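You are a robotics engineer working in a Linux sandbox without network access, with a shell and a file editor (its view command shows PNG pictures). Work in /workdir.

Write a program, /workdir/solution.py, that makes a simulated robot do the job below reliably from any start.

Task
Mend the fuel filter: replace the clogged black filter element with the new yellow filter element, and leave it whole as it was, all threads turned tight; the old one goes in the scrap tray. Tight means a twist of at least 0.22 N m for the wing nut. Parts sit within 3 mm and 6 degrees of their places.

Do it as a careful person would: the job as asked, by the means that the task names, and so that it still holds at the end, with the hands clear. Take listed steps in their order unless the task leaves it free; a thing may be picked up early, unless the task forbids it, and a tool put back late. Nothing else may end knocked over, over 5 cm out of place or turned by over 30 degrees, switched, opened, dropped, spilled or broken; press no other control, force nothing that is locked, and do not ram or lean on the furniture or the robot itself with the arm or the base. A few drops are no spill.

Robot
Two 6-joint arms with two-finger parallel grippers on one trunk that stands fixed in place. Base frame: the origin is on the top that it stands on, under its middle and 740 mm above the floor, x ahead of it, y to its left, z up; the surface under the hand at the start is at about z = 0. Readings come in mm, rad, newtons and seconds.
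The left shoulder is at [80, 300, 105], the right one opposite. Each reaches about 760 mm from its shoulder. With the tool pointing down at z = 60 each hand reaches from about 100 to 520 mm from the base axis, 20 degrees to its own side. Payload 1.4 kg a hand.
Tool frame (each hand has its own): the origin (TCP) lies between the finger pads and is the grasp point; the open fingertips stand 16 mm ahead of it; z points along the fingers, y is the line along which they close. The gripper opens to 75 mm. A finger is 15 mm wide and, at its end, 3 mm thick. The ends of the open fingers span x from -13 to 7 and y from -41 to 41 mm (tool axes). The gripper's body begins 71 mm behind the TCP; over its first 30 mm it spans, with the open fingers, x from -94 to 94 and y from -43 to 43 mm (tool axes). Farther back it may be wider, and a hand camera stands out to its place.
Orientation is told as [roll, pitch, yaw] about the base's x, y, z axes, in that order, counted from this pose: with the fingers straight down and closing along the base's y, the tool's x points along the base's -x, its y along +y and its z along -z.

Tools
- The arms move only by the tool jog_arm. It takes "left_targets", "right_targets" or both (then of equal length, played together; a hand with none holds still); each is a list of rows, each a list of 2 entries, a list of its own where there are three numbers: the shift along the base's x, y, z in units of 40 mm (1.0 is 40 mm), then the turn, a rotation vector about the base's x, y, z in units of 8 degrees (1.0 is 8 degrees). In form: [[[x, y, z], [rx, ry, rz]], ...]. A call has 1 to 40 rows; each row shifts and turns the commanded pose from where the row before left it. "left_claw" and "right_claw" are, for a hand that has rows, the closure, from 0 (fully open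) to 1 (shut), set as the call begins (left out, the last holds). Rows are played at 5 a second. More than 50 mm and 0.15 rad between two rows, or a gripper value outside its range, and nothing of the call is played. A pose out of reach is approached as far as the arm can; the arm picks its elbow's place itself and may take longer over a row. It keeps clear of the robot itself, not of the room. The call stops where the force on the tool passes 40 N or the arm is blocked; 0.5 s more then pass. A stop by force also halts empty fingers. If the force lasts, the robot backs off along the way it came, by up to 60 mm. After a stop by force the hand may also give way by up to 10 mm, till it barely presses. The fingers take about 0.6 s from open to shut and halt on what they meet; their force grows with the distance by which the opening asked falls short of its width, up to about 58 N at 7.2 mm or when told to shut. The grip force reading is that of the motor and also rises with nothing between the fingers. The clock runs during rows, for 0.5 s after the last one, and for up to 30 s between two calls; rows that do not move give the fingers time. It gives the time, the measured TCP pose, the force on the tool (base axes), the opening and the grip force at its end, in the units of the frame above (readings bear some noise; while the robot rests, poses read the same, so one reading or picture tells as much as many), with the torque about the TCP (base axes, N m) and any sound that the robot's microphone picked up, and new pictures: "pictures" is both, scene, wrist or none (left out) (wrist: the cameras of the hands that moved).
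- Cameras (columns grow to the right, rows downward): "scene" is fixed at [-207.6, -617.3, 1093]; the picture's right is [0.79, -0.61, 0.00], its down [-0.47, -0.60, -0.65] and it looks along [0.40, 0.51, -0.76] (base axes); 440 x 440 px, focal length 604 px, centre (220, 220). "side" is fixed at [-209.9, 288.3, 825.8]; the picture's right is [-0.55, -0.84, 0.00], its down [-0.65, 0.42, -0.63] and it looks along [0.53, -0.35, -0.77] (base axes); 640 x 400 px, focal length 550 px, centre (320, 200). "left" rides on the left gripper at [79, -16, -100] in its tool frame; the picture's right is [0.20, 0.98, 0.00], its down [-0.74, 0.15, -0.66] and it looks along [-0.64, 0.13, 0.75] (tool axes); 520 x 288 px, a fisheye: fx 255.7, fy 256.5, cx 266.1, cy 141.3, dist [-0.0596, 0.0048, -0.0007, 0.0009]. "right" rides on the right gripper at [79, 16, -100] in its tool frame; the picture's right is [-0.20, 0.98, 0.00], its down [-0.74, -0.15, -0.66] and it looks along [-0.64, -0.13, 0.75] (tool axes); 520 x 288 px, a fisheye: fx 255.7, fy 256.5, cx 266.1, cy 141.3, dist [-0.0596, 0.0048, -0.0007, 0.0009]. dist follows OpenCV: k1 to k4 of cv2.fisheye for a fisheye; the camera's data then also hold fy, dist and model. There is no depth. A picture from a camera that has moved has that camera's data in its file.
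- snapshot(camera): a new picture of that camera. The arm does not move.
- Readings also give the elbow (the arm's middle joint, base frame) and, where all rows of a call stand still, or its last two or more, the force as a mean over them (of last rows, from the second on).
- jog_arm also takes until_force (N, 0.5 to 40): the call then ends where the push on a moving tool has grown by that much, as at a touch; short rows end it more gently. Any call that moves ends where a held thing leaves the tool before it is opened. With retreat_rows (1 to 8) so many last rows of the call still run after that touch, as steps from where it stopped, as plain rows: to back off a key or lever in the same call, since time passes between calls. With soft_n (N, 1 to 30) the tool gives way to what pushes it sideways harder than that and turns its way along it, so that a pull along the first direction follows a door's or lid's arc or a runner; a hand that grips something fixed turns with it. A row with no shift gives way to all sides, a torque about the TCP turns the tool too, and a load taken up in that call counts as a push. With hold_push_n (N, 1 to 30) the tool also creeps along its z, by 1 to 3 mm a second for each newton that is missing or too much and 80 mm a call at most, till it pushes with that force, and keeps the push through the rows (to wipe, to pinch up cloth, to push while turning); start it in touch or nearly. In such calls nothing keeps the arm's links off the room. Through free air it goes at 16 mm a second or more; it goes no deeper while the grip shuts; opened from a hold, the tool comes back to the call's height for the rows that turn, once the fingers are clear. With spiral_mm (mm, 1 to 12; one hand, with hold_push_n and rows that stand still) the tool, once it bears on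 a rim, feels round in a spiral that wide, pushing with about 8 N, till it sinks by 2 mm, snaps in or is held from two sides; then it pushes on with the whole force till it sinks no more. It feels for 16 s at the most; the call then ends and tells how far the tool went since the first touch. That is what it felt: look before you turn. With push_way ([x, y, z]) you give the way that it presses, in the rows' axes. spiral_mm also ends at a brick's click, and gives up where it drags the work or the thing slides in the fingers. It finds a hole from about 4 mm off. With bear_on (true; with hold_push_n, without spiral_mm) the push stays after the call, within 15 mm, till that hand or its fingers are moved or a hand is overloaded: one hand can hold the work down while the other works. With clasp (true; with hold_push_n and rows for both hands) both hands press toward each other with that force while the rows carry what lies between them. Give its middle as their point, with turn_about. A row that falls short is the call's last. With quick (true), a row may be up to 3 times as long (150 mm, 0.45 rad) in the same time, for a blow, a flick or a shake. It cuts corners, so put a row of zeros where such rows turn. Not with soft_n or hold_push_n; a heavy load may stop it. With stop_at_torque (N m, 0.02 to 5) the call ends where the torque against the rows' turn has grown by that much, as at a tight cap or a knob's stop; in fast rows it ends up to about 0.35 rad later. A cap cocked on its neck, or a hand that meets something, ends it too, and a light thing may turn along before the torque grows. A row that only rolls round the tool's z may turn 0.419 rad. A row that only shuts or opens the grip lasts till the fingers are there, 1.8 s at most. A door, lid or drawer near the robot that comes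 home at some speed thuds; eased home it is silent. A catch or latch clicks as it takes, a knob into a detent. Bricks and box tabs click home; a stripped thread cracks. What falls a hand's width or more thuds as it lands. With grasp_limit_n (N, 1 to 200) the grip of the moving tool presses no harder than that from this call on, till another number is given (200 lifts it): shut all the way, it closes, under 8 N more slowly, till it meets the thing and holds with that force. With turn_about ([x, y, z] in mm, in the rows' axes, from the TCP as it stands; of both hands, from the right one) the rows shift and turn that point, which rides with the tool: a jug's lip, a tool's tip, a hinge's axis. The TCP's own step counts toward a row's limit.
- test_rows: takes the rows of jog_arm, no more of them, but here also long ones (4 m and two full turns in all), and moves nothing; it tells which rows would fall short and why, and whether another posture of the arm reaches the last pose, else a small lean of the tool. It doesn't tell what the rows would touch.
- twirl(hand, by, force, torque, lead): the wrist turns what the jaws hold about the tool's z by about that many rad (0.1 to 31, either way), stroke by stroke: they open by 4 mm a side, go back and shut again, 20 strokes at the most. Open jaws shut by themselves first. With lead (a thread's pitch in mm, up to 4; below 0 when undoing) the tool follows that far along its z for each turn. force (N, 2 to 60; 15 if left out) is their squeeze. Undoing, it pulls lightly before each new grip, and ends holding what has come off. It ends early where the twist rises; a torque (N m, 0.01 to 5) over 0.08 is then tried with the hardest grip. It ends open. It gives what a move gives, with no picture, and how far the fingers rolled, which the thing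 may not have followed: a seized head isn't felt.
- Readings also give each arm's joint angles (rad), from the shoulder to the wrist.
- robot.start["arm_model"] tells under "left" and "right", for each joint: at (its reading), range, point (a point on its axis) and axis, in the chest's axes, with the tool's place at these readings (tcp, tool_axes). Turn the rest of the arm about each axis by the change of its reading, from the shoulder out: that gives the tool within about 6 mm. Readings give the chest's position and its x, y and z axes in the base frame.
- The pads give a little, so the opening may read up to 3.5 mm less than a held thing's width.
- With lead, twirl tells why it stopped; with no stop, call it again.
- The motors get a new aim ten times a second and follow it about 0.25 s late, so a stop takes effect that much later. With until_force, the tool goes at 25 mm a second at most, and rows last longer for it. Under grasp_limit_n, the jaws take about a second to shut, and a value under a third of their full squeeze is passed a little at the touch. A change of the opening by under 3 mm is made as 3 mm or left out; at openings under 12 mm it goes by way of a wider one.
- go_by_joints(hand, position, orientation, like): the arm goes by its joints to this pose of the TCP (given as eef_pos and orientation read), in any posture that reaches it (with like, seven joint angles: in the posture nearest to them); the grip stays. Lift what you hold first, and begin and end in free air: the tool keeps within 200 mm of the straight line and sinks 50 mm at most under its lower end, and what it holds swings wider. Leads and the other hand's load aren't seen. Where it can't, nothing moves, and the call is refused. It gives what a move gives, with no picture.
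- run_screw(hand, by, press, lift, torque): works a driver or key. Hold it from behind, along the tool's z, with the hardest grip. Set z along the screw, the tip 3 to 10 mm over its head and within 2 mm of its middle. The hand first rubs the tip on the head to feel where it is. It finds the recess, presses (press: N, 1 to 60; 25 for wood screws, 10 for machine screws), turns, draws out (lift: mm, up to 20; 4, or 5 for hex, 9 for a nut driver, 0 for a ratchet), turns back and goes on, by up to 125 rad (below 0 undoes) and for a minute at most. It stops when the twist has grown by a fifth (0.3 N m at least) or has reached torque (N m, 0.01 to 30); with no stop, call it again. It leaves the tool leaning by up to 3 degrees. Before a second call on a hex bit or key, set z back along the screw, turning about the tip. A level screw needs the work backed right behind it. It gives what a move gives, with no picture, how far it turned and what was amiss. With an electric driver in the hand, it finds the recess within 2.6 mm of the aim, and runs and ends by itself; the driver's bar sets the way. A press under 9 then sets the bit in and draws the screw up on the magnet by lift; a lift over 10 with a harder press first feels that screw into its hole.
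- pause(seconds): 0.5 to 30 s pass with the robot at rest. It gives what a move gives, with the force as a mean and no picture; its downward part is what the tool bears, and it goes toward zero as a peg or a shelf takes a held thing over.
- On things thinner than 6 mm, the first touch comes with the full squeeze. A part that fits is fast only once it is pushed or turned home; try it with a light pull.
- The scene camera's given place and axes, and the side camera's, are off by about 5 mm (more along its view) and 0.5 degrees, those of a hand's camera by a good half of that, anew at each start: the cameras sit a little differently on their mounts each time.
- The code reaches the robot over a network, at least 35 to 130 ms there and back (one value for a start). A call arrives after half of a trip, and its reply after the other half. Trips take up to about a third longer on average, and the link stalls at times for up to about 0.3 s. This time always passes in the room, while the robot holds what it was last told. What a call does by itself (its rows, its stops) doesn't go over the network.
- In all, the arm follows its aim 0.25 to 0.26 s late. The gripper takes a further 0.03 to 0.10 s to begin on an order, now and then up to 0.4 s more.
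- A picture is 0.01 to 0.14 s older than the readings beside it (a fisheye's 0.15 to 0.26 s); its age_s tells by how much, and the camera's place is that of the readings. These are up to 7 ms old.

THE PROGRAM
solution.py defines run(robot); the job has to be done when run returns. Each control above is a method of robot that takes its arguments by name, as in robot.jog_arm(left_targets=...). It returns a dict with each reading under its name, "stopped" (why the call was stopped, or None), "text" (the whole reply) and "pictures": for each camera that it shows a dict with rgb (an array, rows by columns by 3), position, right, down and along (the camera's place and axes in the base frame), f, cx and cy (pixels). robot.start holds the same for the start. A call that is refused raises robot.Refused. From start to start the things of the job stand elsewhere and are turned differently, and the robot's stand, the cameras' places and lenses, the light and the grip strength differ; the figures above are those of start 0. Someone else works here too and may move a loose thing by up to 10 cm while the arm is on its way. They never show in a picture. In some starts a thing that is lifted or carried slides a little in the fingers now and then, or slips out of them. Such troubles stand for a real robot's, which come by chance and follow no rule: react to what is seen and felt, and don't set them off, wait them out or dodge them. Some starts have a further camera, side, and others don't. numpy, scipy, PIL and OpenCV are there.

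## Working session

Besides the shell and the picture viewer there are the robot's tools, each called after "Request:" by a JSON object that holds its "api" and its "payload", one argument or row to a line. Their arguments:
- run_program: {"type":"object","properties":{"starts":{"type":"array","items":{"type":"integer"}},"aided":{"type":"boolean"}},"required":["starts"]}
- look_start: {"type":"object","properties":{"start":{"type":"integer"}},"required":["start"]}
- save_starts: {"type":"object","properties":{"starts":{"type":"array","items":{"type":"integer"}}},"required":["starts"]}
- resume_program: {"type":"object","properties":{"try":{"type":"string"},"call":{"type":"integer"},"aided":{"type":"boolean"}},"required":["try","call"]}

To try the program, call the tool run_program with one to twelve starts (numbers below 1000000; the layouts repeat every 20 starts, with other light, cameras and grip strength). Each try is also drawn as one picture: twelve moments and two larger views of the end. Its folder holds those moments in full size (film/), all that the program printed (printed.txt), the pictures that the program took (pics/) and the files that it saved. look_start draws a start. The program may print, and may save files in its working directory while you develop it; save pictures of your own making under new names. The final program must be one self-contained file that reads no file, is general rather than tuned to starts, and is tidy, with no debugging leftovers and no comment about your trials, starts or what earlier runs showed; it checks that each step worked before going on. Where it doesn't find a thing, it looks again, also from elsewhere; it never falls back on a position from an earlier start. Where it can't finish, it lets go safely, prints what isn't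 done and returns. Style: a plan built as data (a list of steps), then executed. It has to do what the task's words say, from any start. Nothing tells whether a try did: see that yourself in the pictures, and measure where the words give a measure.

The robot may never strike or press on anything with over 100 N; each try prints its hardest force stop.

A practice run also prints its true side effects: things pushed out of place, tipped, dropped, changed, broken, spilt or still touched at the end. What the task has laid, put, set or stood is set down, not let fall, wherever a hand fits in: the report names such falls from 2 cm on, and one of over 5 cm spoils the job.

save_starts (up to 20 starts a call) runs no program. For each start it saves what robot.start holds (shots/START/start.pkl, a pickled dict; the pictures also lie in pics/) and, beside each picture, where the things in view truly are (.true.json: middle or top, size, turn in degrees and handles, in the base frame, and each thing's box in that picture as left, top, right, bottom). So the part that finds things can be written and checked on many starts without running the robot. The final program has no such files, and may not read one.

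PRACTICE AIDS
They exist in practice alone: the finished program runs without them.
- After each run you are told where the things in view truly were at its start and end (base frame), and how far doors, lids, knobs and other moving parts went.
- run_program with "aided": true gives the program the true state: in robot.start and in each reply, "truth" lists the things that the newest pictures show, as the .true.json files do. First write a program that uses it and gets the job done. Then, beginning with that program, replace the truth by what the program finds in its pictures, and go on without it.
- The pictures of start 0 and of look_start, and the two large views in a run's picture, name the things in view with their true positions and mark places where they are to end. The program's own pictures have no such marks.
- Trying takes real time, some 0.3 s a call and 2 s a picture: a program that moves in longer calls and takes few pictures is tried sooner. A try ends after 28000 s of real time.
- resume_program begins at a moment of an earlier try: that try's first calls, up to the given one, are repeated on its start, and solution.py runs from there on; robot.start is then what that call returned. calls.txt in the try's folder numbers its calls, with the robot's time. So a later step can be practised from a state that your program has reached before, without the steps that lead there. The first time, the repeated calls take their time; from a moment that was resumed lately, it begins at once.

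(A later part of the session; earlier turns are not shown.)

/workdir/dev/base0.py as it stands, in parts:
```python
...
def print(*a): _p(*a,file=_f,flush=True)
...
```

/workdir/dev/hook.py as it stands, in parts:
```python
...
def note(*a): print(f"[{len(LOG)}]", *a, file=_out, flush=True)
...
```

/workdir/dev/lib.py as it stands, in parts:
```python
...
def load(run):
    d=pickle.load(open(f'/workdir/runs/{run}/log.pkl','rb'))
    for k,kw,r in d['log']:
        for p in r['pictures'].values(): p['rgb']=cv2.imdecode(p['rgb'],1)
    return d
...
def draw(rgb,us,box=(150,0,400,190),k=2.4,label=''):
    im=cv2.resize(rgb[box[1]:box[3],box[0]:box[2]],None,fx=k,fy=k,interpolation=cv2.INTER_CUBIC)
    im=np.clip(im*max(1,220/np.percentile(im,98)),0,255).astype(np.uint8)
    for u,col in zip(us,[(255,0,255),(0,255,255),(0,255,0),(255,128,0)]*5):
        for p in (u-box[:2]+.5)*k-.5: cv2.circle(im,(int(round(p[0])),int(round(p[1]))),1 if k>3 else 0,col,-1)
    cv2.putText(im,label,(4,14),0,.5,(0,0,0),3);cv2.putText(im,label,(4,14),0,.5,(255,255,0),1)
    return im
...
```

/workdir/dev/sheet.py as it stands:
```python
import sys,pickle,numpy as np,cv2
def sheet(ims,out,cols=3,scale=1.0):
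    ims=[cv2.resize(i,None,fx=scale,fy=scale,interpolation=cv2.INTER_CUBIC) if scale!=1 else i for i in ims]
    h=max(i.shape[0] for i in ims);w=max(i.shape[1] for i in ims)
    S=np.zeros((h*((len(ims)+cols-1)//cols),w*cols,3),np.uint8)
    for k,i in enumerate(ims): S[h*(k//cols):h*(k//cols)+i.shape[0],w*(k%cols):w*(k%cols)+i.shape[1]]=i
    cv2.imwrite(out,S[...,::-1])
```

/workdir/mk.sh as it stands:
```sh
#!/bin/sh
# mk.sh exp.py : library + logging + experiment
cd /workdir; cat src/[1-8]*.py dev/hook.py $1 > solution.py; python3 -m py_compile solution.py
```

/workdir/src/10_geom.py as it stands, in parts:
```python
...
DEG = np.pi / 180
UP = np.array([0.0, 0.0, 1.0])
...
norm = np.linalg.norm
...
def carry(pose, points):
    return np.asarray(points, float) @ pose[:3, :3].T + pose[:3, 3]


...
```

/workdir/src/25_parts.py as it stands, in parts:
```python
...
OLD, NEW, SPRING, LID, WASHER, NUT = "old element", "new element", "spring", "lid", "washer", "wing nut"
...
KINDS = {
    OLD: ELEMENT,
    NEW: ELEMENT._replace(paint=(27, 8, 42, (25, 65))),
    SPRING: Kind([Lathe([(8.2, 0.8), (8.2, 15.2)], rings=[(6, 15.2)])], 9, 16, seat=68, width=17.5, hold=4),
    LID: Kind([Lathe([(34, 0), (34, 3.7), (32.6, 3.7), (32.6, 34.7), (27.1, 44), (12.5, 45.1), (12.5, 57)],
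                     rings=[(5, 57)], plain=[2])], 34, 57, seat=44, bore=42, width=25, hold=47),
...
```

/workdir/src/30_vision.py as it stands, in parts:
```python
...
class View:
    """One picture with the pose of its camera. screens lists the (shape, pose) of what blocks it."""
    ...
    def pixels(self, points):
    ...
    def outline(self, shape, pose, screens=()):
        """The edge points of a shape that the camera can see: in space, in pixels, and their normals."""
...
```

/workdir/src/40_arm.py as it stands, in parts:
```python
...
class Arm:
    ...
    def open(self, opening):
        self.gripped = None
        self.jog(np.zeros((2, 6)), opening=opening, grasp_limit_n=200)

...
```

View /workdir/runs/012_start11/film.png

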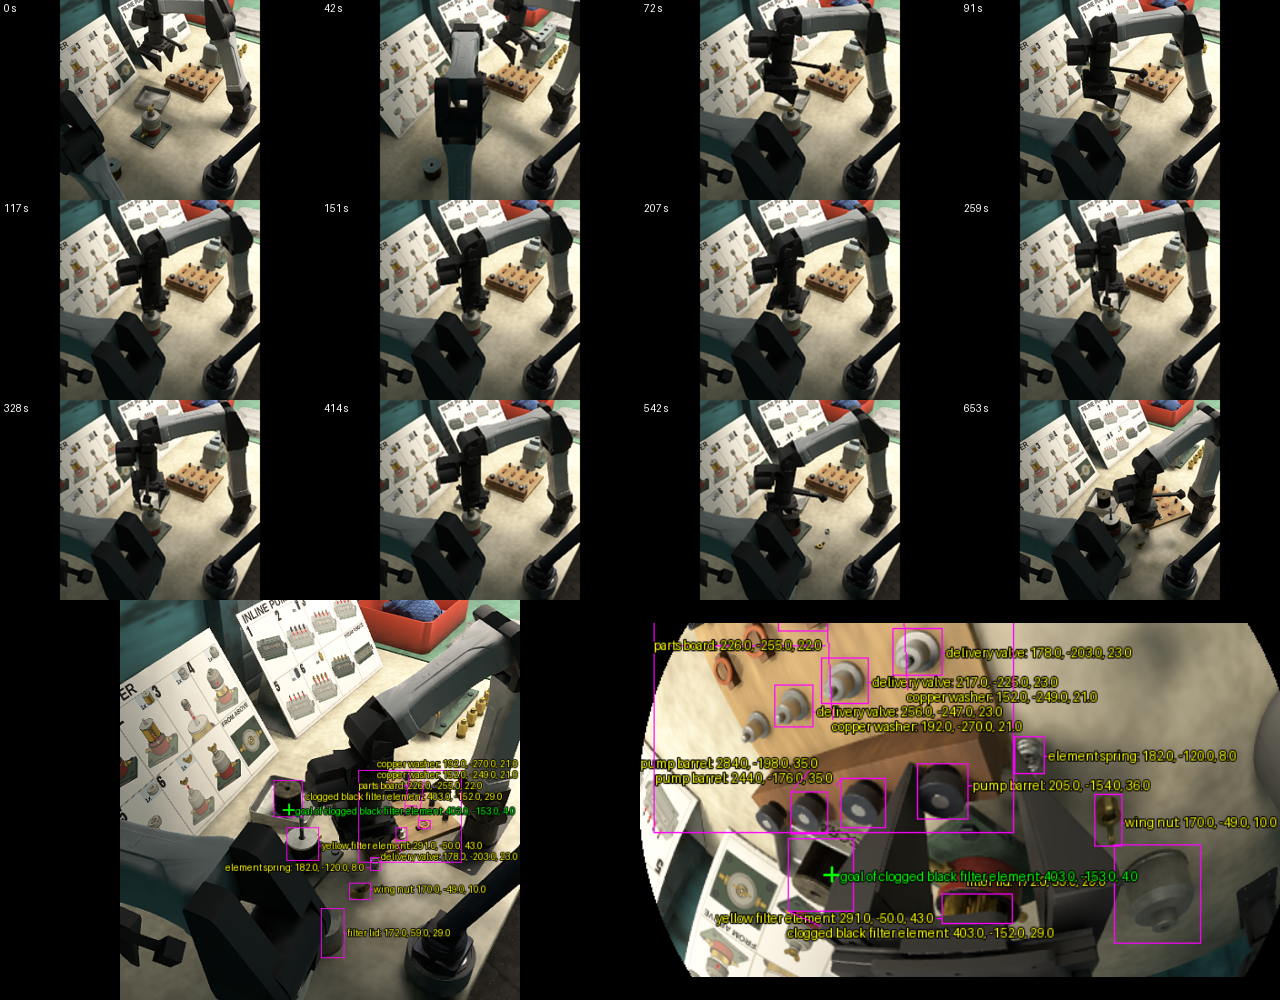

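```bash
cd /workdir && sed -n 443,449p runs/012_start1/calls.txt | cut -c1-120; cat > dev/e5.py <<'E'
def main(robot):
    import types
    def t(r): return [(x['centre'],x['yaw']) for x in r['truth'] if x['name']=='wing nut']
    for i in range(50):
        r=robot.jog_arm(left_targets=[[[0,0,0],[0,0,-.25]],[[0,0,0],[0,0,0]]])
        note(i,'%.1f'%(r['left_orientation'][2]/DEG),r['left_wrist_torque'],r['left_contact_force'],r['left_gripper_width'],t(r))
        if abs(r['left_wrist_torque'][2])>.9: break
E
./mk.sh dev/e5.py
```

```text
443 1021.0 s jog_arm
444 1024.3 s jog_arm
445 1025.7 s jog_arm
446 1036.3 s jog_arm
447 1039.3 s jog_arm
448 1040.7 s jog_arm
449 1041.4 s jog_arm
```

Request:
{"api": "resume_program", "payload": {
  "try": "012_start1",
  "call": 445,
  "aided": true
}}

```text
start 1: the program ran to its end; ended at 1074 s after 50 calls; force stops 0; side effects: ff nut is still touched; picture: runs/013_start1/film.png
truly, at the start (base frame, mm): yellow filter element middle [213.0, 137.0, 25.0], turned -176.0 degrees; filter lid middle [295.0, 26.0, 73.0], turned -93.0 degrees; nylon sealing washer middle [295.0, 26.0, 105.0], turned -93.0 degrees; wing nut middle [295.0, 26.0, 120.0], turned -93.0 degrees; scrap top [266.0, -121.0, 4.0], turned -83.0 degrees; pump barrel middle [360.0, -244.0, 36.0], turned -93.0 degrees; delivery valve middle [358.0, -300.0, 23.0], turned -93.0 degrees; copper washer middle [355.0, -352.0, 21.0], turned -93.0 degrees; pump barrel middle [315.0, -242.0, 36.0], turned -93.0 degrees; delivery valve middle [313.0, -298.0, 23.0], turned -93.0 degrees; copper washer middle [311.0, -350.0, 21.0], turned -93.0 degrees; valve spring middle [353.0, -402.0, 22.0], turned -93.0 degrees; parts board middle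 [289.0, -319.0, 22.0], turned -93.0 degrees; pump barrel middle [271.0, -240.0, 36.0], turned -93.0 degrees; delivery valve middle [268.0, -296.0, 23.0], turned -93.0 degrees; valve spring middle [308.0, -400.0, 22.0], turned -93.0 degrees
truly, at the end (base frame, mm): yellow filter element middle [295.0, 27.0, 43.0], turned -179.0 degrees; filter lid middle [295.0, 26.0, 73.0], turned -95.0 degrees; nylon sealing washer middle [295.0, 26.0, 105.0], turned -104.0 degrees; wing nut middle [295.0, 26.0, 120.0], turned -41.0 degrees; clogged black filter element middle [265.0, -122.0, 29.0], turned -107.0 degrees; scrap top [266.0, -121.0, 4.0], turned -83.0 degrees; copper washer middle [266.0, -348.0, 21.0], turned -93.0 degrees; copper washer middle [311.0, -350.0, 21.0], turned -93.0 degrees; copper washer middle [221.0, -346.0, 21.0], turned -93.0 degrees; valve spring middle [263.0, -398.0, 22.0], turned -93.0 degrees; delivery valve middle [268.0, -296.0, 23.0], turned -93.0 degrees; valve spring middle [308.0, -400.0, 22.0], turned -93.0 degrees; valve spring middle [218.0, -396.0, 22.0], turned -93.0 degrees; delivery valve middle [313.0, -298.0, 23.0], turned -93.0 degrees; delivery valve middle [223.0, -294.0, 23.0], turned -93.0 degrees; parts board middle [289.0, -319.0, 22.0], turned -93.0 degrees
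```

```bash
cd /workdir && ls runs | tail -n 2; cat runs/013*/out.txt | cut -c1-130 | awk 'NR%3==0||NR>30'
```

```text
012_start7
013_start1
[3] 2 40.0 [-0.22, -0.24, 0.08] [-2.0, 1.6, -0.1] 16.8 [([295.0, 26.0, 120.0], 38.0)]
[6] 5 33.8 [-0.19, -0.24, 0.04] [-2.5, 2.6, -0.2] 16.8 [([295.0, 26.0, 120.0], 32.0)]
[9] 8 28.2 [0.04, -0.15, 0.11] [-2.3, 1.7, -0.3] 16.8 [([295.0, 26.0, 120.0], 26.0)]
[12] 11 22.3 [-0.06, 0.11, 0.05] [-2.0, 2.1, -0.5] 16.8 [([295.0, 26.0, 120.0], 20.0)]
[15] 14 16.3 [0.14, -0.01, 0.05] [-1.9, 1.0, -0.4] 16.8 [([295.0, 26.0, 120.0], 14.0)]
[18] 17 10.3 [0.13, 0.01, 0.02] [-0.7, 0.2, -0.3] 16.8 [([295.0, 26.0, 120.0], 8.0)]
[21] 20 4.1 [0.06, 0.05, 0.04] [-1.9, 0.0, 0.2] 16.8 [([295.0, 26.0, 120.0], 2.0)]
[24] 23 -1.7 [0.08, 0.01, 0.05] [-0.6, -1.8, 1.3] 16.8 [([295.0, 26.0, 120.0], -4.0)]
[27] 26 -7.5 [0.09, 0.08, 0.01] [0.5, -0.9, 1.0] 16.8 [([295.0, 26.0, 120.0], -10.0)]
[30] 29 -13.9 [-0.31, -0.11, 0.12] [-5.7, 6.2, 1.0] 16.8 [([295.0, 26.0, 120.0], -17.0)]
[31] 30 -16.1 [-0.46, -0.06, 0.12] [-3.3, 2.1, -0.8] 16.8 [([295.0, 26.0, 120.0], -19.0)]
[32] 31 -17.8 [0.01, 0.11, 0.04] [2.8, -2.9, 2.6] 16.8 [([295.0, 26.0, 120.0], -20.0)]
[33] 32 -19.7 [0.0, 0.19, 0.07] [1.6, 0.5, 0.4] 16.8 [([295.0, 26.0, 120.0], -22.0)]
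[34] 33 -21.7 [-0.03, 0.2, 0.05] [0.0, 0.3, 0.4] 16.8 [([295.0, 26.0, 120.0], -24.0)]
[35] 34 -24.0 [0.01, 0.19, 0.04] [4.1, -2.7, 1.3] 16.8 [([295.0, 26.0, 120.0], -26.0)]
[36] 35 -25.9 [-0.28, 0.23, 0.11] [-1.1, 3.4, 0.6] 16.8 [([295.0, 26.0, 120.0], -29.0)]
[37] 36 -27.6 [-0.11, 0.22, 0.05] [0.1, 0.9, -0.9] 16.8 [([295.0, 26.0, 120.0], -30.0)]
[38] 37 -29.1 [-0.01, 0.06, 0.09] [-0.1, 0.5, -0.9] 16.8 [([295.0, 26.0, 120.0], -32.0)]
[39] 38 -31.1 [-0.13, 0.01, 0.1] [-4.5, 4.6, -0.7] 16.8 [([295.0, 26.0, 120.0], -34.0)]
[40] 39 -32.9 [-0.09, 0.05, 0.12] [-1.0, 2.6, -0.4] 16.8 [([295.0, 26.0, 120.0], -35.0)]
[41] 40 -34.4 [0.0, 0.07, 0.19] [0.0, -0.9, 0.1] 16.8 [([295.0, 26.0, 120.0], -37.0)]
[42] 41 -36.3 [-0.04, 0.08, 0.21] [-0.7, 0.5, 0.5] 16.8 [([295.0, 26.0, 120.0], -39.0)]
[43] 42 -38.2 [-0.01, 0.0, 0.39] [-0.2, -2.1, 1.4] 16.8 [([295.0, 26.0, 120.0], -40.0)]
[44] 43 -39.9 [-0.01, 0.01, 0.28] [2.0, -1.9, 1.9] 16.8 [([295.0, 26.0, 120.0], -41.0)]
[45] 44 -42.1 [-0.08, -0.02, 0.24] [-0.9, 1.3, 0.3] 16.8 [([295.0, 26.0, 120.0], -41.0)]
[46] 45 -44.7 [-0.07, 0.0, 0.19] [0.0, -1.3, 0.1] 16.8 [([295.0, 26.0, 120.0], -41.0)]
[47] 46 -46.5 [-0.13, -0.05, 0.14] [-0.5, -0.8, 0.8] 16.5 [([295.0, 26.0, 120.0], -41.0)]
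[48] 47 -49.1 [-0.17, 0.19, 0.14] [1.1, -0.9, 1.0] 16.5 [([295.0, 26.0, 120.0], -41.0)]
[49] 48 -51.4 [0.01, 0.12, 0.0] [-4.1, 5.3, -1.0] 16.5 [([295.0, 26.0, 120.0], -41.0)]
[50] 49 -53.5 [-0.04, -0.01, 0.02] [-0.5, 0.6, 0.0] 16.2 [([295.0, 26.0, 120.0], -41.0)]
[50] cpu 0.09498523399999992
```

```bash
cd /workdir && tail -n 2 runs/013_start1/calls.txt; sed -i 's/range(50)/range(22)/' dev/e5.py; ./mk.sh dev/e5.py
```

```text
494 1072.9 s jog_arm
495 1073.8 s jog_arm
```

Request:
{"api": "resume_program", "payload": {
  "try": "013_start1",
  "call": 495,
  "aided": true
}}

```text
start 1: the program ran to its end; ended at 1092 s after 19 calls; force stops 0; side effects: ff nut is still touched; picture: runs/014_start1/film.png
truly, at the start (base frame, mm): yellow filter element middle [213.0, 137.0, 25.0], turned -176.0 degrees; filter lid middle [295.0, 26.0, 73.0], turned -93.0 degrees; nylon sealing washer middle [295.0, 26.0, 105.0], turned -93.0 degrees; wing nut middle [295.0, 26.0, 120.0], turned -93.0 degrees; scrap top [266.0, -121.0, 4.0], turned -83.0 degrees; pump barrel middle [360.0, -244.0, 36.0], turned -93.0 degrees; delivery valve middle [358.0, -300.0, 23.0], turned -93.0 degrees; copper washer middle [355.0, -352.0, 21.0], turned -93.0 degrees; pump barrel middle [315.0, -242.0, 36.0], turned -93.0 degrees; delivery valve middle [313.0, -298.0, 23.0], turned -93.0 degrees; copper washer middle [311.0, -350.0, 21.0], turned -93.0 degrees; valve spring middle [353.0, -402.0, 22.0], turned -93.0 degrees; parts board middle [289.0, -319.0, 22.0], turned -93.0 degrees; pump barrel middle [271.0, -240.0, 36.0], turned -93.0 degrees; delivery valve middle [268.0, -296.0, 23.0], turned -93.0 degrees; valve spring middle [308.0, -400.0, 22.0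], turned -93.0 degrees
truly, at the end (base frame, mm): filter lid middle [295.0, 26.0, 73.0], turned -95.0 degrees; nylon sealing washer middle [295.0, 26.0, 105.0], turned -104.0 degrees; wing nut middle [295.0, 26.0, 120.0], turned -65.0 degrees; clogged black filter element middle [265.0, -122.0, 29.0], turned -107.0 degrees; scrap top [266.0, -121.0, 4.0], turned -83.0 degrees; copper washer middle [266.0, -348.0, 21.0], turned -93.0 degrees; copper washer middle [311.0, -350.0, 21.0], turned -93.0 degrees; copper washer middle [221.0, -346.0, 21.0], turned -93.0 degrees; valve spring middle [263.0, -398.0, 22.0], turned -93.0 degrees; delivery valve middle [268.0, -296.0, 23.0], turned -93.0 degrees; valve spring middle [308.0, -400.0, 22.0], turned -93.0 degrees; valve spring middle [218.0, -396.0, 22.0], turned -93.0 degrees; delivery valve middle [313.0, -298.0, 23.0], turned -93.0 degrees; delivery valve middle [223.0, -294.0, 23.0], turned -93.0 degrees; parts board middle [289.0, -319.0, 22.0], turned -93.0 degrees; pump barrel middle [271.0, -240.0, 36.0], turned -93.0 degrees
```

```bash
cd /workdir && cat runs/014*/out.txt | cut -c1-130
```

```text
[1] 0 -55.8 [-0.14, 0.03, -0.02] [-0.1, 0.9, 0.3] 16.2 [([295.0, 26.0, 120.0], -41.0)]
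[2] 1 -57.9 [-0.07, 0.14, -0.03] [1.8, -0.6, -0.5] 15.9 [([295.0, 26.0, 120.0], -41.0)]
[3] 2 -59.3 [-0.32, 0.13, 0.1] [0.5, 0.6, 0.5] 15.9 [([295.0, 26.0, 120.0], -41.0)]
[4] 3 -60.3 [-0.37, 0.01, 0.22] [-1.6, 1.3, 0.4] 15.7 [([295.0, 26.0, 120.0], -41.0)]
[5] 4 -61.5 [0.07, 0.12, 0.3] [1.8, -2.2, 2.2] 15.7 [([295.0, 26.0, 120.0], -42.0)]
[6] 5 -63.5 [-0.28, 0.06, 0.32] [1.0, -0.2, 0.4] 15.7 [([295.0, 26.0, 120.0], -44.0)]
[7] 6 -65.1 [-0.28, 0.12, 0.37] [1.1, -0.6, 0.7] 15.7 [([295.0, 26.0, 120.0], -45.0)]
[8] 7 -66.8 [-0.44, -0.02, 0.42] [2.5, -1.1, 0.3] 15.7 [([295.0, 26.0, 120.0], -47.0)]
[9] 8 -68.6 [-0.09, 0.08, 0.46] [0.8, -0.7, 0.9] 15.7 [([295.0, 26.0, 120.0], -49.0)]
[10] 9 -70.1 [-0.43, -0.02, 0.49] [0.3, -0.3, 0.9] 15.7 [([295.0, 26.0, 120.0], -50.0)]
[11] 10 -71.9 [-0.27, 0.17, 0.53] [2.0, -1.8, 1.9] 15.7 [([295.0, 26.0, 120.0], -52.0)]
[12] 11 -73.7 [-0.52, -0.1, 0.55] [0.9, 0.7, -0.3] 15.7 [([295.0, 26.0, 120.0], -54.0)]
[13] 12 -75.7 [0.0, 0.21, 0.58] [2.4, -1.9, 1.4] 15.7 [([295.0, 26.0, 120.0], -55.0)]
[14] 13 -77.7 [-0.04, 0.36, 0.62] [2.9, -2.8, 2.6] 15.9 [([295.0, 26.0, 120.0], -57.0)]
[15] 14 -79.1 [-0.13, 0.1, 0.72] [5.6, -3.9, 2.7] 15.9 [([295.0, 26.0, 120.0], -59.0)]
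[16] 15 -80.9 [-0.11, 0.14, 0.69] [0.4, -0.3, 0.0] 15.9 [([295.0, 26.0, 120.0], -60.0)]
[17] 16 -82.4 [-0.36, 0.05, 0.77] [-0.7, 0.0, 1.1] 15.9 [([295.0, 26.0, 120.0], -62.0)]
[18] 17 -84.3 [-0.34, 0.02, 0.78] [0.4, -0.6, 1.4] 15.9 [([295.0, 26.0, 120.0], -64.0)]
[19] 18 -85.8 [-0.25, -0.08, 0.96] [-1.3, -0.4, 0.5] 15.9 [([295.0, 26.0, 120.0], -65.0)]
[19] cpu 0.04424712799999997
```

```bash
cd /workdir && cat > dev/t9.py <<'E'
exec(open('/workdir/dev/lib.py').read())
S={}
for run in sys.argv[1:]:
    d=load(run);best={}
    for f in d['fits']:
        if f['fish'] and f['name'] in (NUT,WASHER,SPRING,OLD,LID) and f['hand'] is not None and f['call']>44:
            if f['pivot'] is not None and f['prior'][2,2]>1: continue
            if f['score']>best.get((f['call'],f['name']),{'score':.25})['score']: best[f['call'],f['name']]=f
    for (c,n),f in best.items():
        r=d['log'][c][2];side=list(r['pictures'])[0];P=f['pose'].copy();sz=.3
        if f['pivot'] is None:
            if abs(P[2,3])<2.5: P[2,3]=0
            elif n!=NUT and abs(P[2,3]-KINDS[n].seat)<3: P[2,3]=KINDS[n].seat
            eye=f['cam'][:3,3];h=KINDS[n].height/2*UP;q=f['pose'][:3,3]+h;P[:3,3]=eye+(q-eye)*(P[2,3]+h[2]-eye[2])/(q[2]-eye[2])-h
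        else: P=f['pose0']
        S.setdefault(n,[]).append(dict(run=run,call=c,pic=r['pictures'][side],cam=f['cam'],hand=f['hand'],w=r[side+'_gripper_width'],pose=P,held=f['pivot'] is not None,score=f['score']))
pickle.dump(S,open('dev/samples.pkl','wb'))
for n in S: print(n,len(S[n]),np.percentile([s['score'] for s in S[n]],[0,10,50,90]))
ims=[]
for n in (NUT,WASHER,SPRING):
    L=sorted(S[n],key=lambda s:norm(s['cam'][:3,3]-s['pose'][:3,3]));L=[s for s in L if not s['held']][:12:3]+[s for s in L if s['held']][-2:]
    for s in L[:6]:
        v=View(s['pic'],s['cam']);m=v.pixels(carry(s['pose'],KINDS[n].height/2*UP)).astype(int)
        ims.append(draw((255*(s['pic']['rgb']/255.)**.6).astype(np.uint8),[v.outline(KINDS[n].shape,s['pose'])[1]],box=(m[0]-30,m[1]-40,m[0]+30,m[1]+50),k=5))
sheet(ims,'/tmp/a.png',6)
E
python3 dev/t9.py 012_start1 012_start4 012_start7 012_start11
```

```text
wing nut 69 [0.33 0.38 0.44 0.48]
washer 10 [0.4  0.41 0.46 0.58]
lid 10 [0.47 0.5  0.55 0.57]
spring 12 [0.31 0.34 0.44 0.5 ]
old element 18 [0.47 0.5  0.61 0.65]
```

View /tmp/a.png

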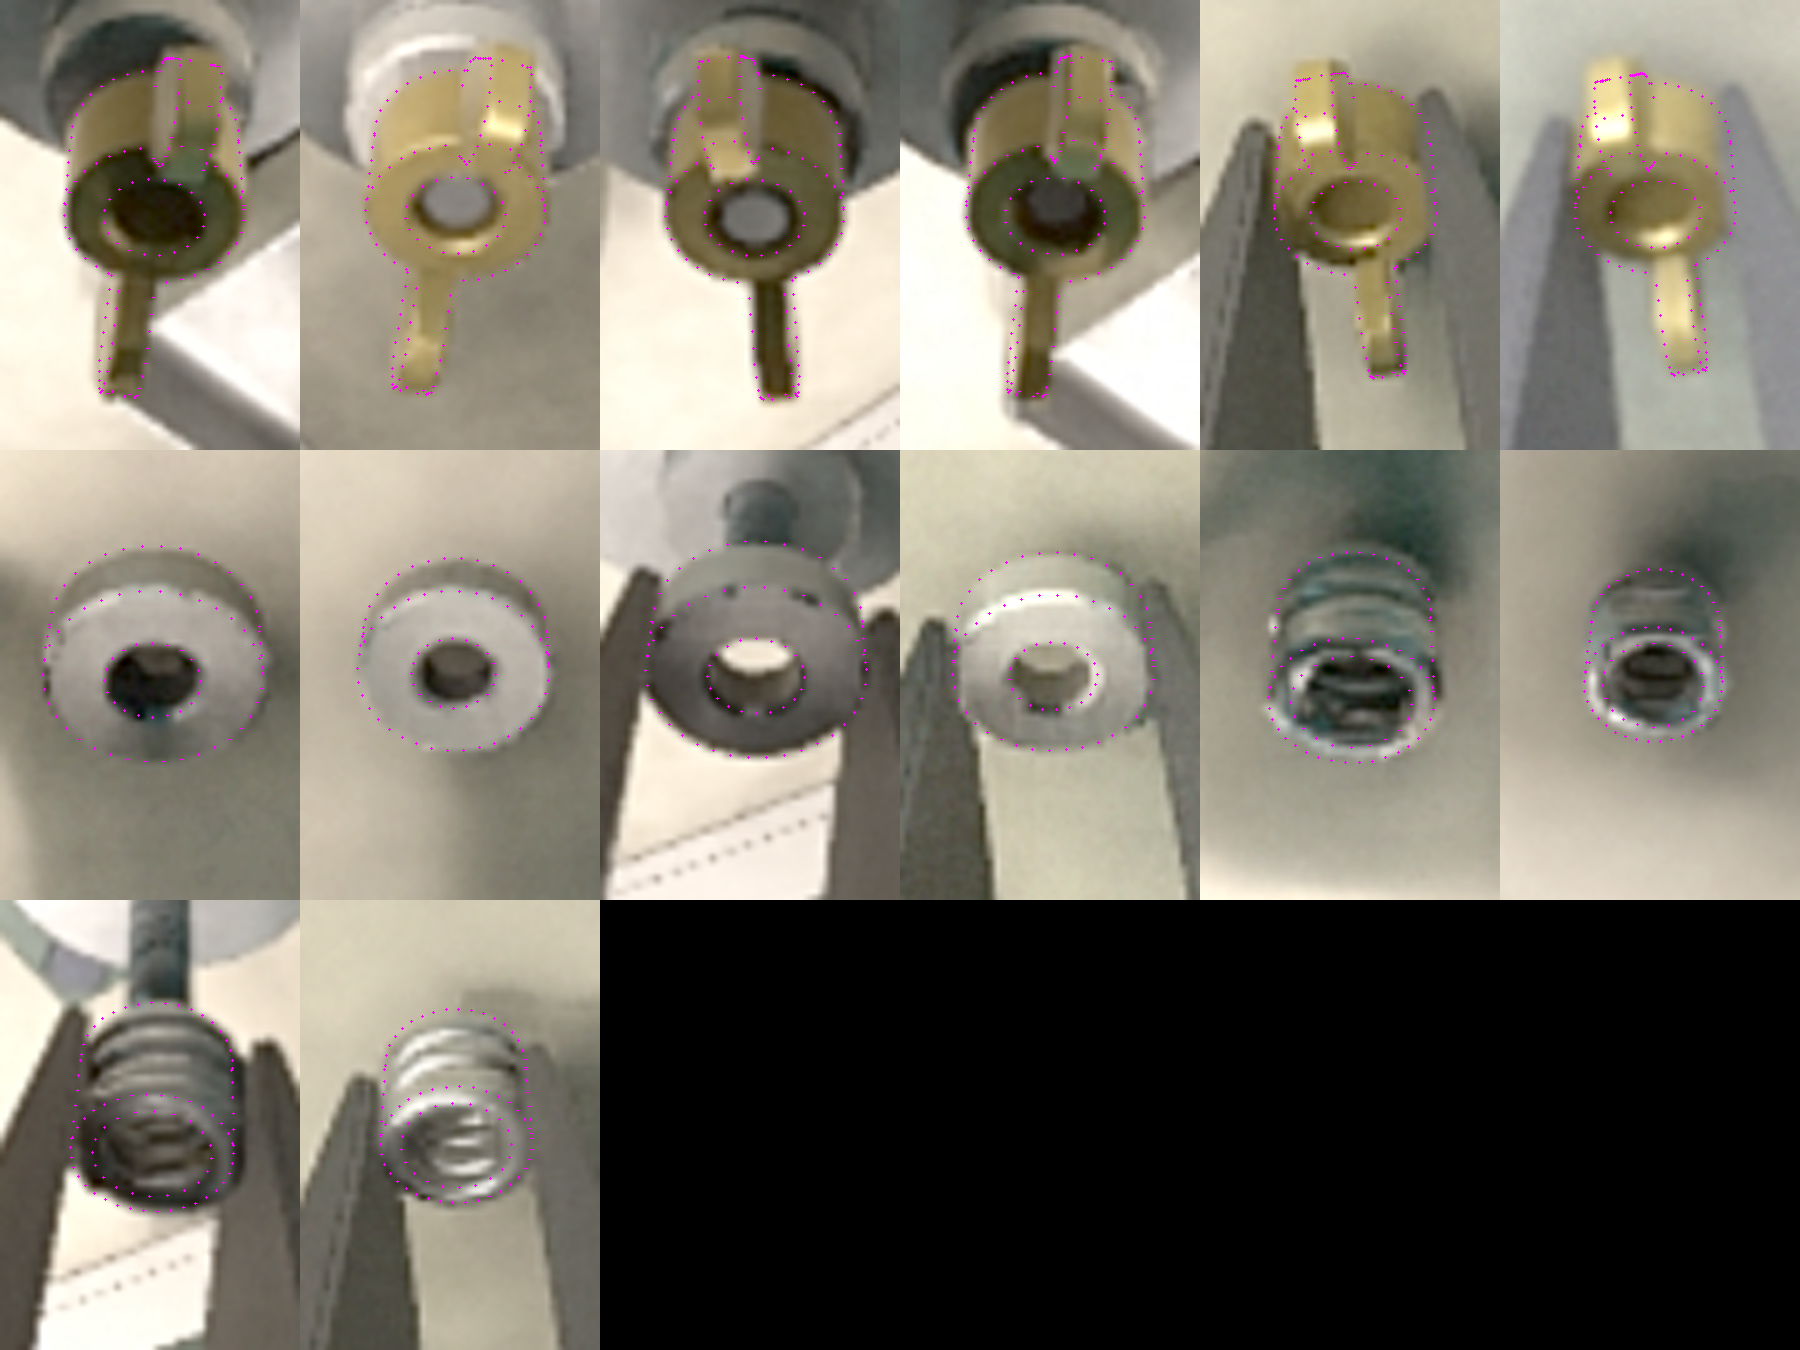

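```bash
cd /workdir && ls && wc -l src/*.py && cat mk.sh && cat src/10_geom.py src/20_shapes.py src/25_parts.py
```

```text
__pycache__
dev
dump.py
kin.py
mk.sh
pics
runs
shots
solution.py
src
start0
   84 src/10_geom.py
  136 src/20_shapes.py
   47 src/25_parts.py
  216 src/30_vision.py
  224 src/40_arm.py
   71 src/50_bench.py
  508 src/60_job.py
   24 src/70_plan.py
 1310 total
#!/bin/sh
# mk.sh exp.py : library + logging + experiment
cd /workdir; cat src/[1-8]*.py dev/hook.py $1 > solution.py; python3 -m py_compile solution.py
"""Replace the element of a fuel filter.

The filter is a stack on one stud: element, spring, lid, washer, wing nut. The parts are found by
fitting their outlines to the pictures. The filter's bolted base serves as the reference from which
each arm learns how far its hand truly is from where it is read. Lengths are in mm, angles in rad.
"""
from collections import namedtuple

import cv2
import numpy as np
from scipy.spatial import ConvexHull
from scipy.spatial.transform import Rotation

# ---------------------------------------------------------------------------------------- geometry

DEG = np.pi / 180
UP = np.array([0.0, 0.0, 1.0])
FINGERS_DOWN = np.diag([-1.0, 1.0, -1.0])
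inv = np.linalg.inv
norm = np.linalg.norm


class Trouble(Exception):
    """A step could not be done."""


class Slipped(Trouble):
    """A held part has left the fingers."""


def turn(vector):
    return cv2.Rodrigues(np.asarray(vector, float))[0]


def turn_vector(matrix):
    return Rotation.from_matrix(matrix[:3, :3]).as_rotvec()


def frame(origin=(0, 0, 0), axes=None):
    pose = np.eye(4)
    pose[:3, 3] = origin
    if axes is not None:
        pose[:3, :3] = axes
    return pose


def upright(origin, yaw=0.0):
    return frame(origin, turn(yaw * UP))


def carry(pose, points):
    return np.asarray(points, float) @ pose[:3, :3].T + pose[:3, 3]


def raised(pose, height):
    return frame(height * UP) @ pose


def motion(step, pivot):
    """The rigid motion that turns about pivot by step[3:] and shifts by step[:3]."""
    axes = turn(step[3:])
    return frame(pivot - axes @ pivot + step[:3], axes)


def step_between(a, b):
    """The shift and turn that take pose a to pose b."""
    return np.r_[b[:3, 3] - a[:3, 3], turn_vector(b[:3, :3] @ a[:3, :3].T)]


def wrapped(angle, period=2 * np.pi):
    return (angle + period / 2) % period - period / 2


def yaw_of(pose):
    return np.arctan2(pose[1, 0], pose[0, 0])


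def tilt_of(pose):
    return np.arccos(np.clip(pose[2, 2], -1, 1))


def spread(*sigmas):
    return np.diag(np.square(np.maximum(sigmas, 1e-5)))


# ------------------------------------------------------------------------------------------ shapes

def segment(a, b, count):
    """Points along a straight edge, and their tangents."""
    a, b = np.asarray(a, float), np.asarray(b, float)
    share = (np.arange(count) + 0.5) / count
    return a + np.outer(share, b - a), np.tile((b - a) / norm(b - a), (count, 1))


class Lathe:
    """A solid of revolution, given by its (radius, height) profile from the bottom up."""

    def __init__(self, profile, rings=(), plain=()):
        self.profile = np.array(profile, float)
        self.rings = []
        for radius, z in [p for i, p in enumerate(profile) if i not in plain] + list(rings):
            a = np.linspace(0, 2 * np.pi, 72 if radius > 18 else 36 if radius > 7 else 20, endpoint=False)
            self.rings.append((np.c_[radius * np.cos(a), radius * np.sin(a), 0 * a + z],
                               np.c_[-np.sin(a), np.cos(a), 0 * a]))

    def edges(self, eye):
        found = list(self.rings)
        for (r0, z0), (r1, z1) in zip(self.profile[:-1], self.profile[1:]):
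            if z1 - z0 < 3:
                continue
            cosine = (r0 + (r1 - r0) * (eye[2] - z0) / (z1 - z0)) / max(norm(eye[:2]), 1e-6)
            for side in (-1, 1) if abs(cosine) < 1 else ():
                a = np.arctan2(eye[1], eye[0]) + side * np.arccos(cosine)
                out = np.array([np.cos(a), np.sin(a)])
                found.append(segment([*r0 * out, z0], [*r1 * out, z1], int(2 + (z1 - z0) / 3)))
        return found

    def hides(self, points, eye, skin=0.12):
        ray = eye - points
        rise = np.where(abs(ray[:, 2]) < 1e-6, 1e-6, ray[:, 2])
        hidden = np.zeros(len(points), bool)
        for (r0, z0), (r1, z1) in zip(self.profile[:-1], self.profile[1:]):
            if z1 - z0 < 2 * skin:
                continue
            ends = (np.array([[z0 + 0.01], [z1 - 0.01]]) - points[:, 2]) / rise
            first, last = np.maximum(ends.min(0), 0), np.minimum(ends.max(0), 1)
            slope = (r1 - r0) / (z1 - z0)
            radius, growth = r0 - skin + slope * (points[:, 2] - z0), slope * rise
            a = (ray[:, :2] ** 2).sum(1) - growth ** 2
            b = (points * ray)[:, :2].sum(1) - radius * growth
            c = (points[:, :2] ** 2).sum(1) - radius ** 2
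            t = np.stack([first, last, np.clip(-b / np.maximum(a, 1e-9), first, last)])
            hidden |= (first < last) & ((a * t * t + 2 * b * t + c).min(0) < 0)
        return hidden


class Hull:
    """A convex solid; lines names the edges that show, as (corner, corner, number of points)."""

    def __init__(self, corners, lines=()):
        self.faces = np.unique(ConvexHull(corners).equations.round(6), axis=0)
        self.lines = [segment(corners[i], corners[j], count) for i, j, count in lines]

    def edges(self, eye):
        return self.lines

    def hides(self, points, eye, skin=0.1):
        outside = points @ self.faces[:, :3].T + self.faces[:, 3] + skin
        rate = (eye - points) @ self.faces[:, :3].T
        t = -outside / np.where(abs(rate) < 1e-9, 1e-9, rate)
        return np.where(rate < 0, t, 0).max(1).clip(0) < np.where(rate >= 0, t, 1).min(1).clip(None, 1)


class Lines:
    """Edges that hide nothing."""

    def __init__(self, lines):
        self.lines = lines

    def edges(self, eye):
        return self.lines

    def hides(self, points, eye):
        return np.zeros(len(points), bool)


class Placed:
    """A whole shape at a pose, as one solid of a larger shape."""

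    def __init__(self, shape, pose):
        self.shape, self.pose, self.back = shape, pose, inv(pose)

    def edges(self, eye):
        return [(carry(self.pose, points), tangents @ self.pose[:3, :3].T)
                for solid in self.shape for points, tangents in solid.edges(carry(self.back, eye))]

    def hides(self, points, eye):
        return np.any([solid.hides(carry(self.back, points), carry(self.back, eye)) for solid in self.shape], 0)


def visible_edges(shape, eye):
    points, tangents = (np.vstack(a) for a in zip(*[e for solid in shape for e in solid.edges(eye)]))
    seen = ~np.any([solid.hides(points, eye) for solid in shape], axis=0)
    return points[seen], tangents[seen]


def box(low, high):
    return Hull([(x, y, z) for x in (low[0], high[0]) for y in (low[1], high[1]) for z in (low[2], high[2])])


def prism(outline, z0, z1, count, with_foot=False):
    n = len(outline)
    lines = [(k + i, k + (i + 1) % n, count) for k in ((0, n) if with_foot else (n,)) for i in range(n)]
    return Hull([(*p, z) for z in (z0, z1) for p in outline], lines)


def hexagon(x, y, radius):
    return [(x + radius * np.cos(a), y + radius * np.sin(a)) for a in np.arange(6) * np.pi / 3]


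def finger_outline(opening, eye):
    """The fingers' outline, in the tool frame, as the hand's own camera sees it."""
    corners = np.array([(6.6, 0.1, 16), (7.15, 0.95, -20), (6.6, 2.83, 16), (6.85, 7.5, -11),
                        (6.87, 25.7, -55), (-6.8, 0.1, 16), (-53, 2.15, -40)])
    lines = []
    for side in (-1, 1):
        at = (corners + [0, opening / 2, 0]) * [1, side, 1]
        inner = [(0, 5, 5), (5, 6, 16)] if side * eye[1] < opening / 2 else [(0, 1, 12)]
        lines += [segment(at[i], at[j], n) for i, j, n in [(0, 2, 4), (2, 3, 12), (3, 4, 16)] + inner]
    return [Lines(lines)]


def finger_bodies(opening):
    """What the fingers hide, with a small margin."""
    tip = [(x, y, 17) for x in (-7.5, 7.5) for y in (-0.7, 3.8)]
    knee = [(x, y, -11) for x in (-31, 7.5) for y in (-0.3, 8.5)]
    root = [(x, y, -75) for x in (-84, 7.5) for y in (0, 35)]
    return [Hull((np.array(piece) + [0, opening / 2, 0]) * [1, side, 1])
            for side in (-1, 1) for piece in (tip + knee, knee + root)]


def wing(side):
    outline = [(8.3, 3.5), (12, 3.5), (14, 5.5), (20.2, 14.5), (19, 19), (16, 21.2), (12, 19.5), (8.3, 13.5)]
    corners = [(side * x, y, z) for y in (-1.8, 1.8) for x, z in outline]
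    lines = [(k + i, k + i + 1, n) for k in (0, 8) for i, n in enumerate((2, 2, 7, 3, 3, 3, 4))]
    return Hull(corners, lines + [(i, i + 8, 2) for i in (3, 4, 5)])


def square(half, z, count):
    """The straight parts of a level square with round corners."""
    side = [(half, -48, 0), (half, 48, 0)]
    return Lines([segment(*carry(upright(z * UP, k * np.pi / 2), side), count) for k in range(4)])


CORNERS = ((1, 1), (-1, 1), (-1, -1), (1, -1))
STUD_TOP = 122.0
PITCH = 1.25
TRAY_FLOOR = 4.0
BASE = ([prism([(59.8 * a, 49.8 * b) for a, b in CORNERS], 0, 9.8, 30, with_foot=True)]
        + [prism(hexagon(48.4 * a, 38.6 * b, 7.15), 9.8, 15.4, 2) for a, b in CORNERS]
        + [Lathe([(32.75, 9.8), (32.75, 44)], rings=[(29, 44)]),
           Lathe([(3.9, 44), (3.9, STUD_TOP)], plain=[0])]
        + [box((30 * side, -10, 15), (46 * side, 10, 35)) for side in (-1, 1)]
        + [box((46 * side, -6, 19), (60 * side, 6, 31)) for side in (-1, 1)])

# A shape stands on z = 0. period: the turn after which it looks the same (0 if it is round);
# paint: a coloured band round it (radius, from height, to height, range of hues or None for grey);
# seat: the height of its foot in the whole filter; bore: the height in it where the stud enters its hole;
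# width: between the fingers; hold: how far over its foot the fingertips take it.
Kind = namedtuple("Kind", "shape radius height period paint seat bore width hold", defaults=[0, None, 0, 0, 0, 0])
OLD, NEW, SPRING, LID, WASHER, NUT = "old element", "new element", "spring", "lid", "washer", "wing nut"
TRAY, FILTER = "scrap tray", "filter"
ELEMENT = Kind([Lathe([(27, 0), (27, 2.9), (26.2, 2.9), (26.2, 47.1), (27, 47.1), (27, 50)],
                      rings=[(5.3, 50)], plain=[2, 3])], 27, 50, seat=18, width=54, hold=30)
KINDS = {
    OLD: ELEMENT,
    NEW: ELEMENT._replace(paint=(27, 8, 42, (25, 65))),
    SPRING: Kind([Lathe([(8.2, 0.8), (8.2, 15.2)], rings=[(6, 15.2)])], 9, 16, seat=68, width=17.5, hold=4),
    LID: Kind([Lathe([(34, 0), (34, 3.7), (32.6, 3.7), (32.6, 34.7), (27.1, 44), (12.5, 45.1), (12.5, 57)],
                     rings=[(5, 57)], plain=[2])], 34, 57, seat=44, bore=42, width=25, hold=47),
    WASHER: Kind([Lathe([(11.2, 0), (11.2, 8)], rings=[(4.9, 8)])], 11.5, 8, seat=101, width=22.6, hold=1.5),
    NUT: Kind([Lathe([(8.75, 0), (8.75, 12.4)], rings=[(4.9, 12.4)]), wing(1), wing(-1)], 20.5, 21,
              period=np.pi, paint=(8, 3, 11, (25, 65)), seat=109.2, width=17.5, hold=2.5),
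    TRAY: Kind([square(59, 30, 30), square(56.5, 2, 15)], 80, 30, period=np.pi / 2, paint=(25, 20, 30, None)),
}
KINDS[FILTER] = Kind(BASE + [Placed(KINDS[name].shape, frame(KINDS[name].seat * UP)) for name in (LID, WASHER)],
                     78, 130, period=np.pi, paint=(33, 15, 38, (-25, 22)))
```

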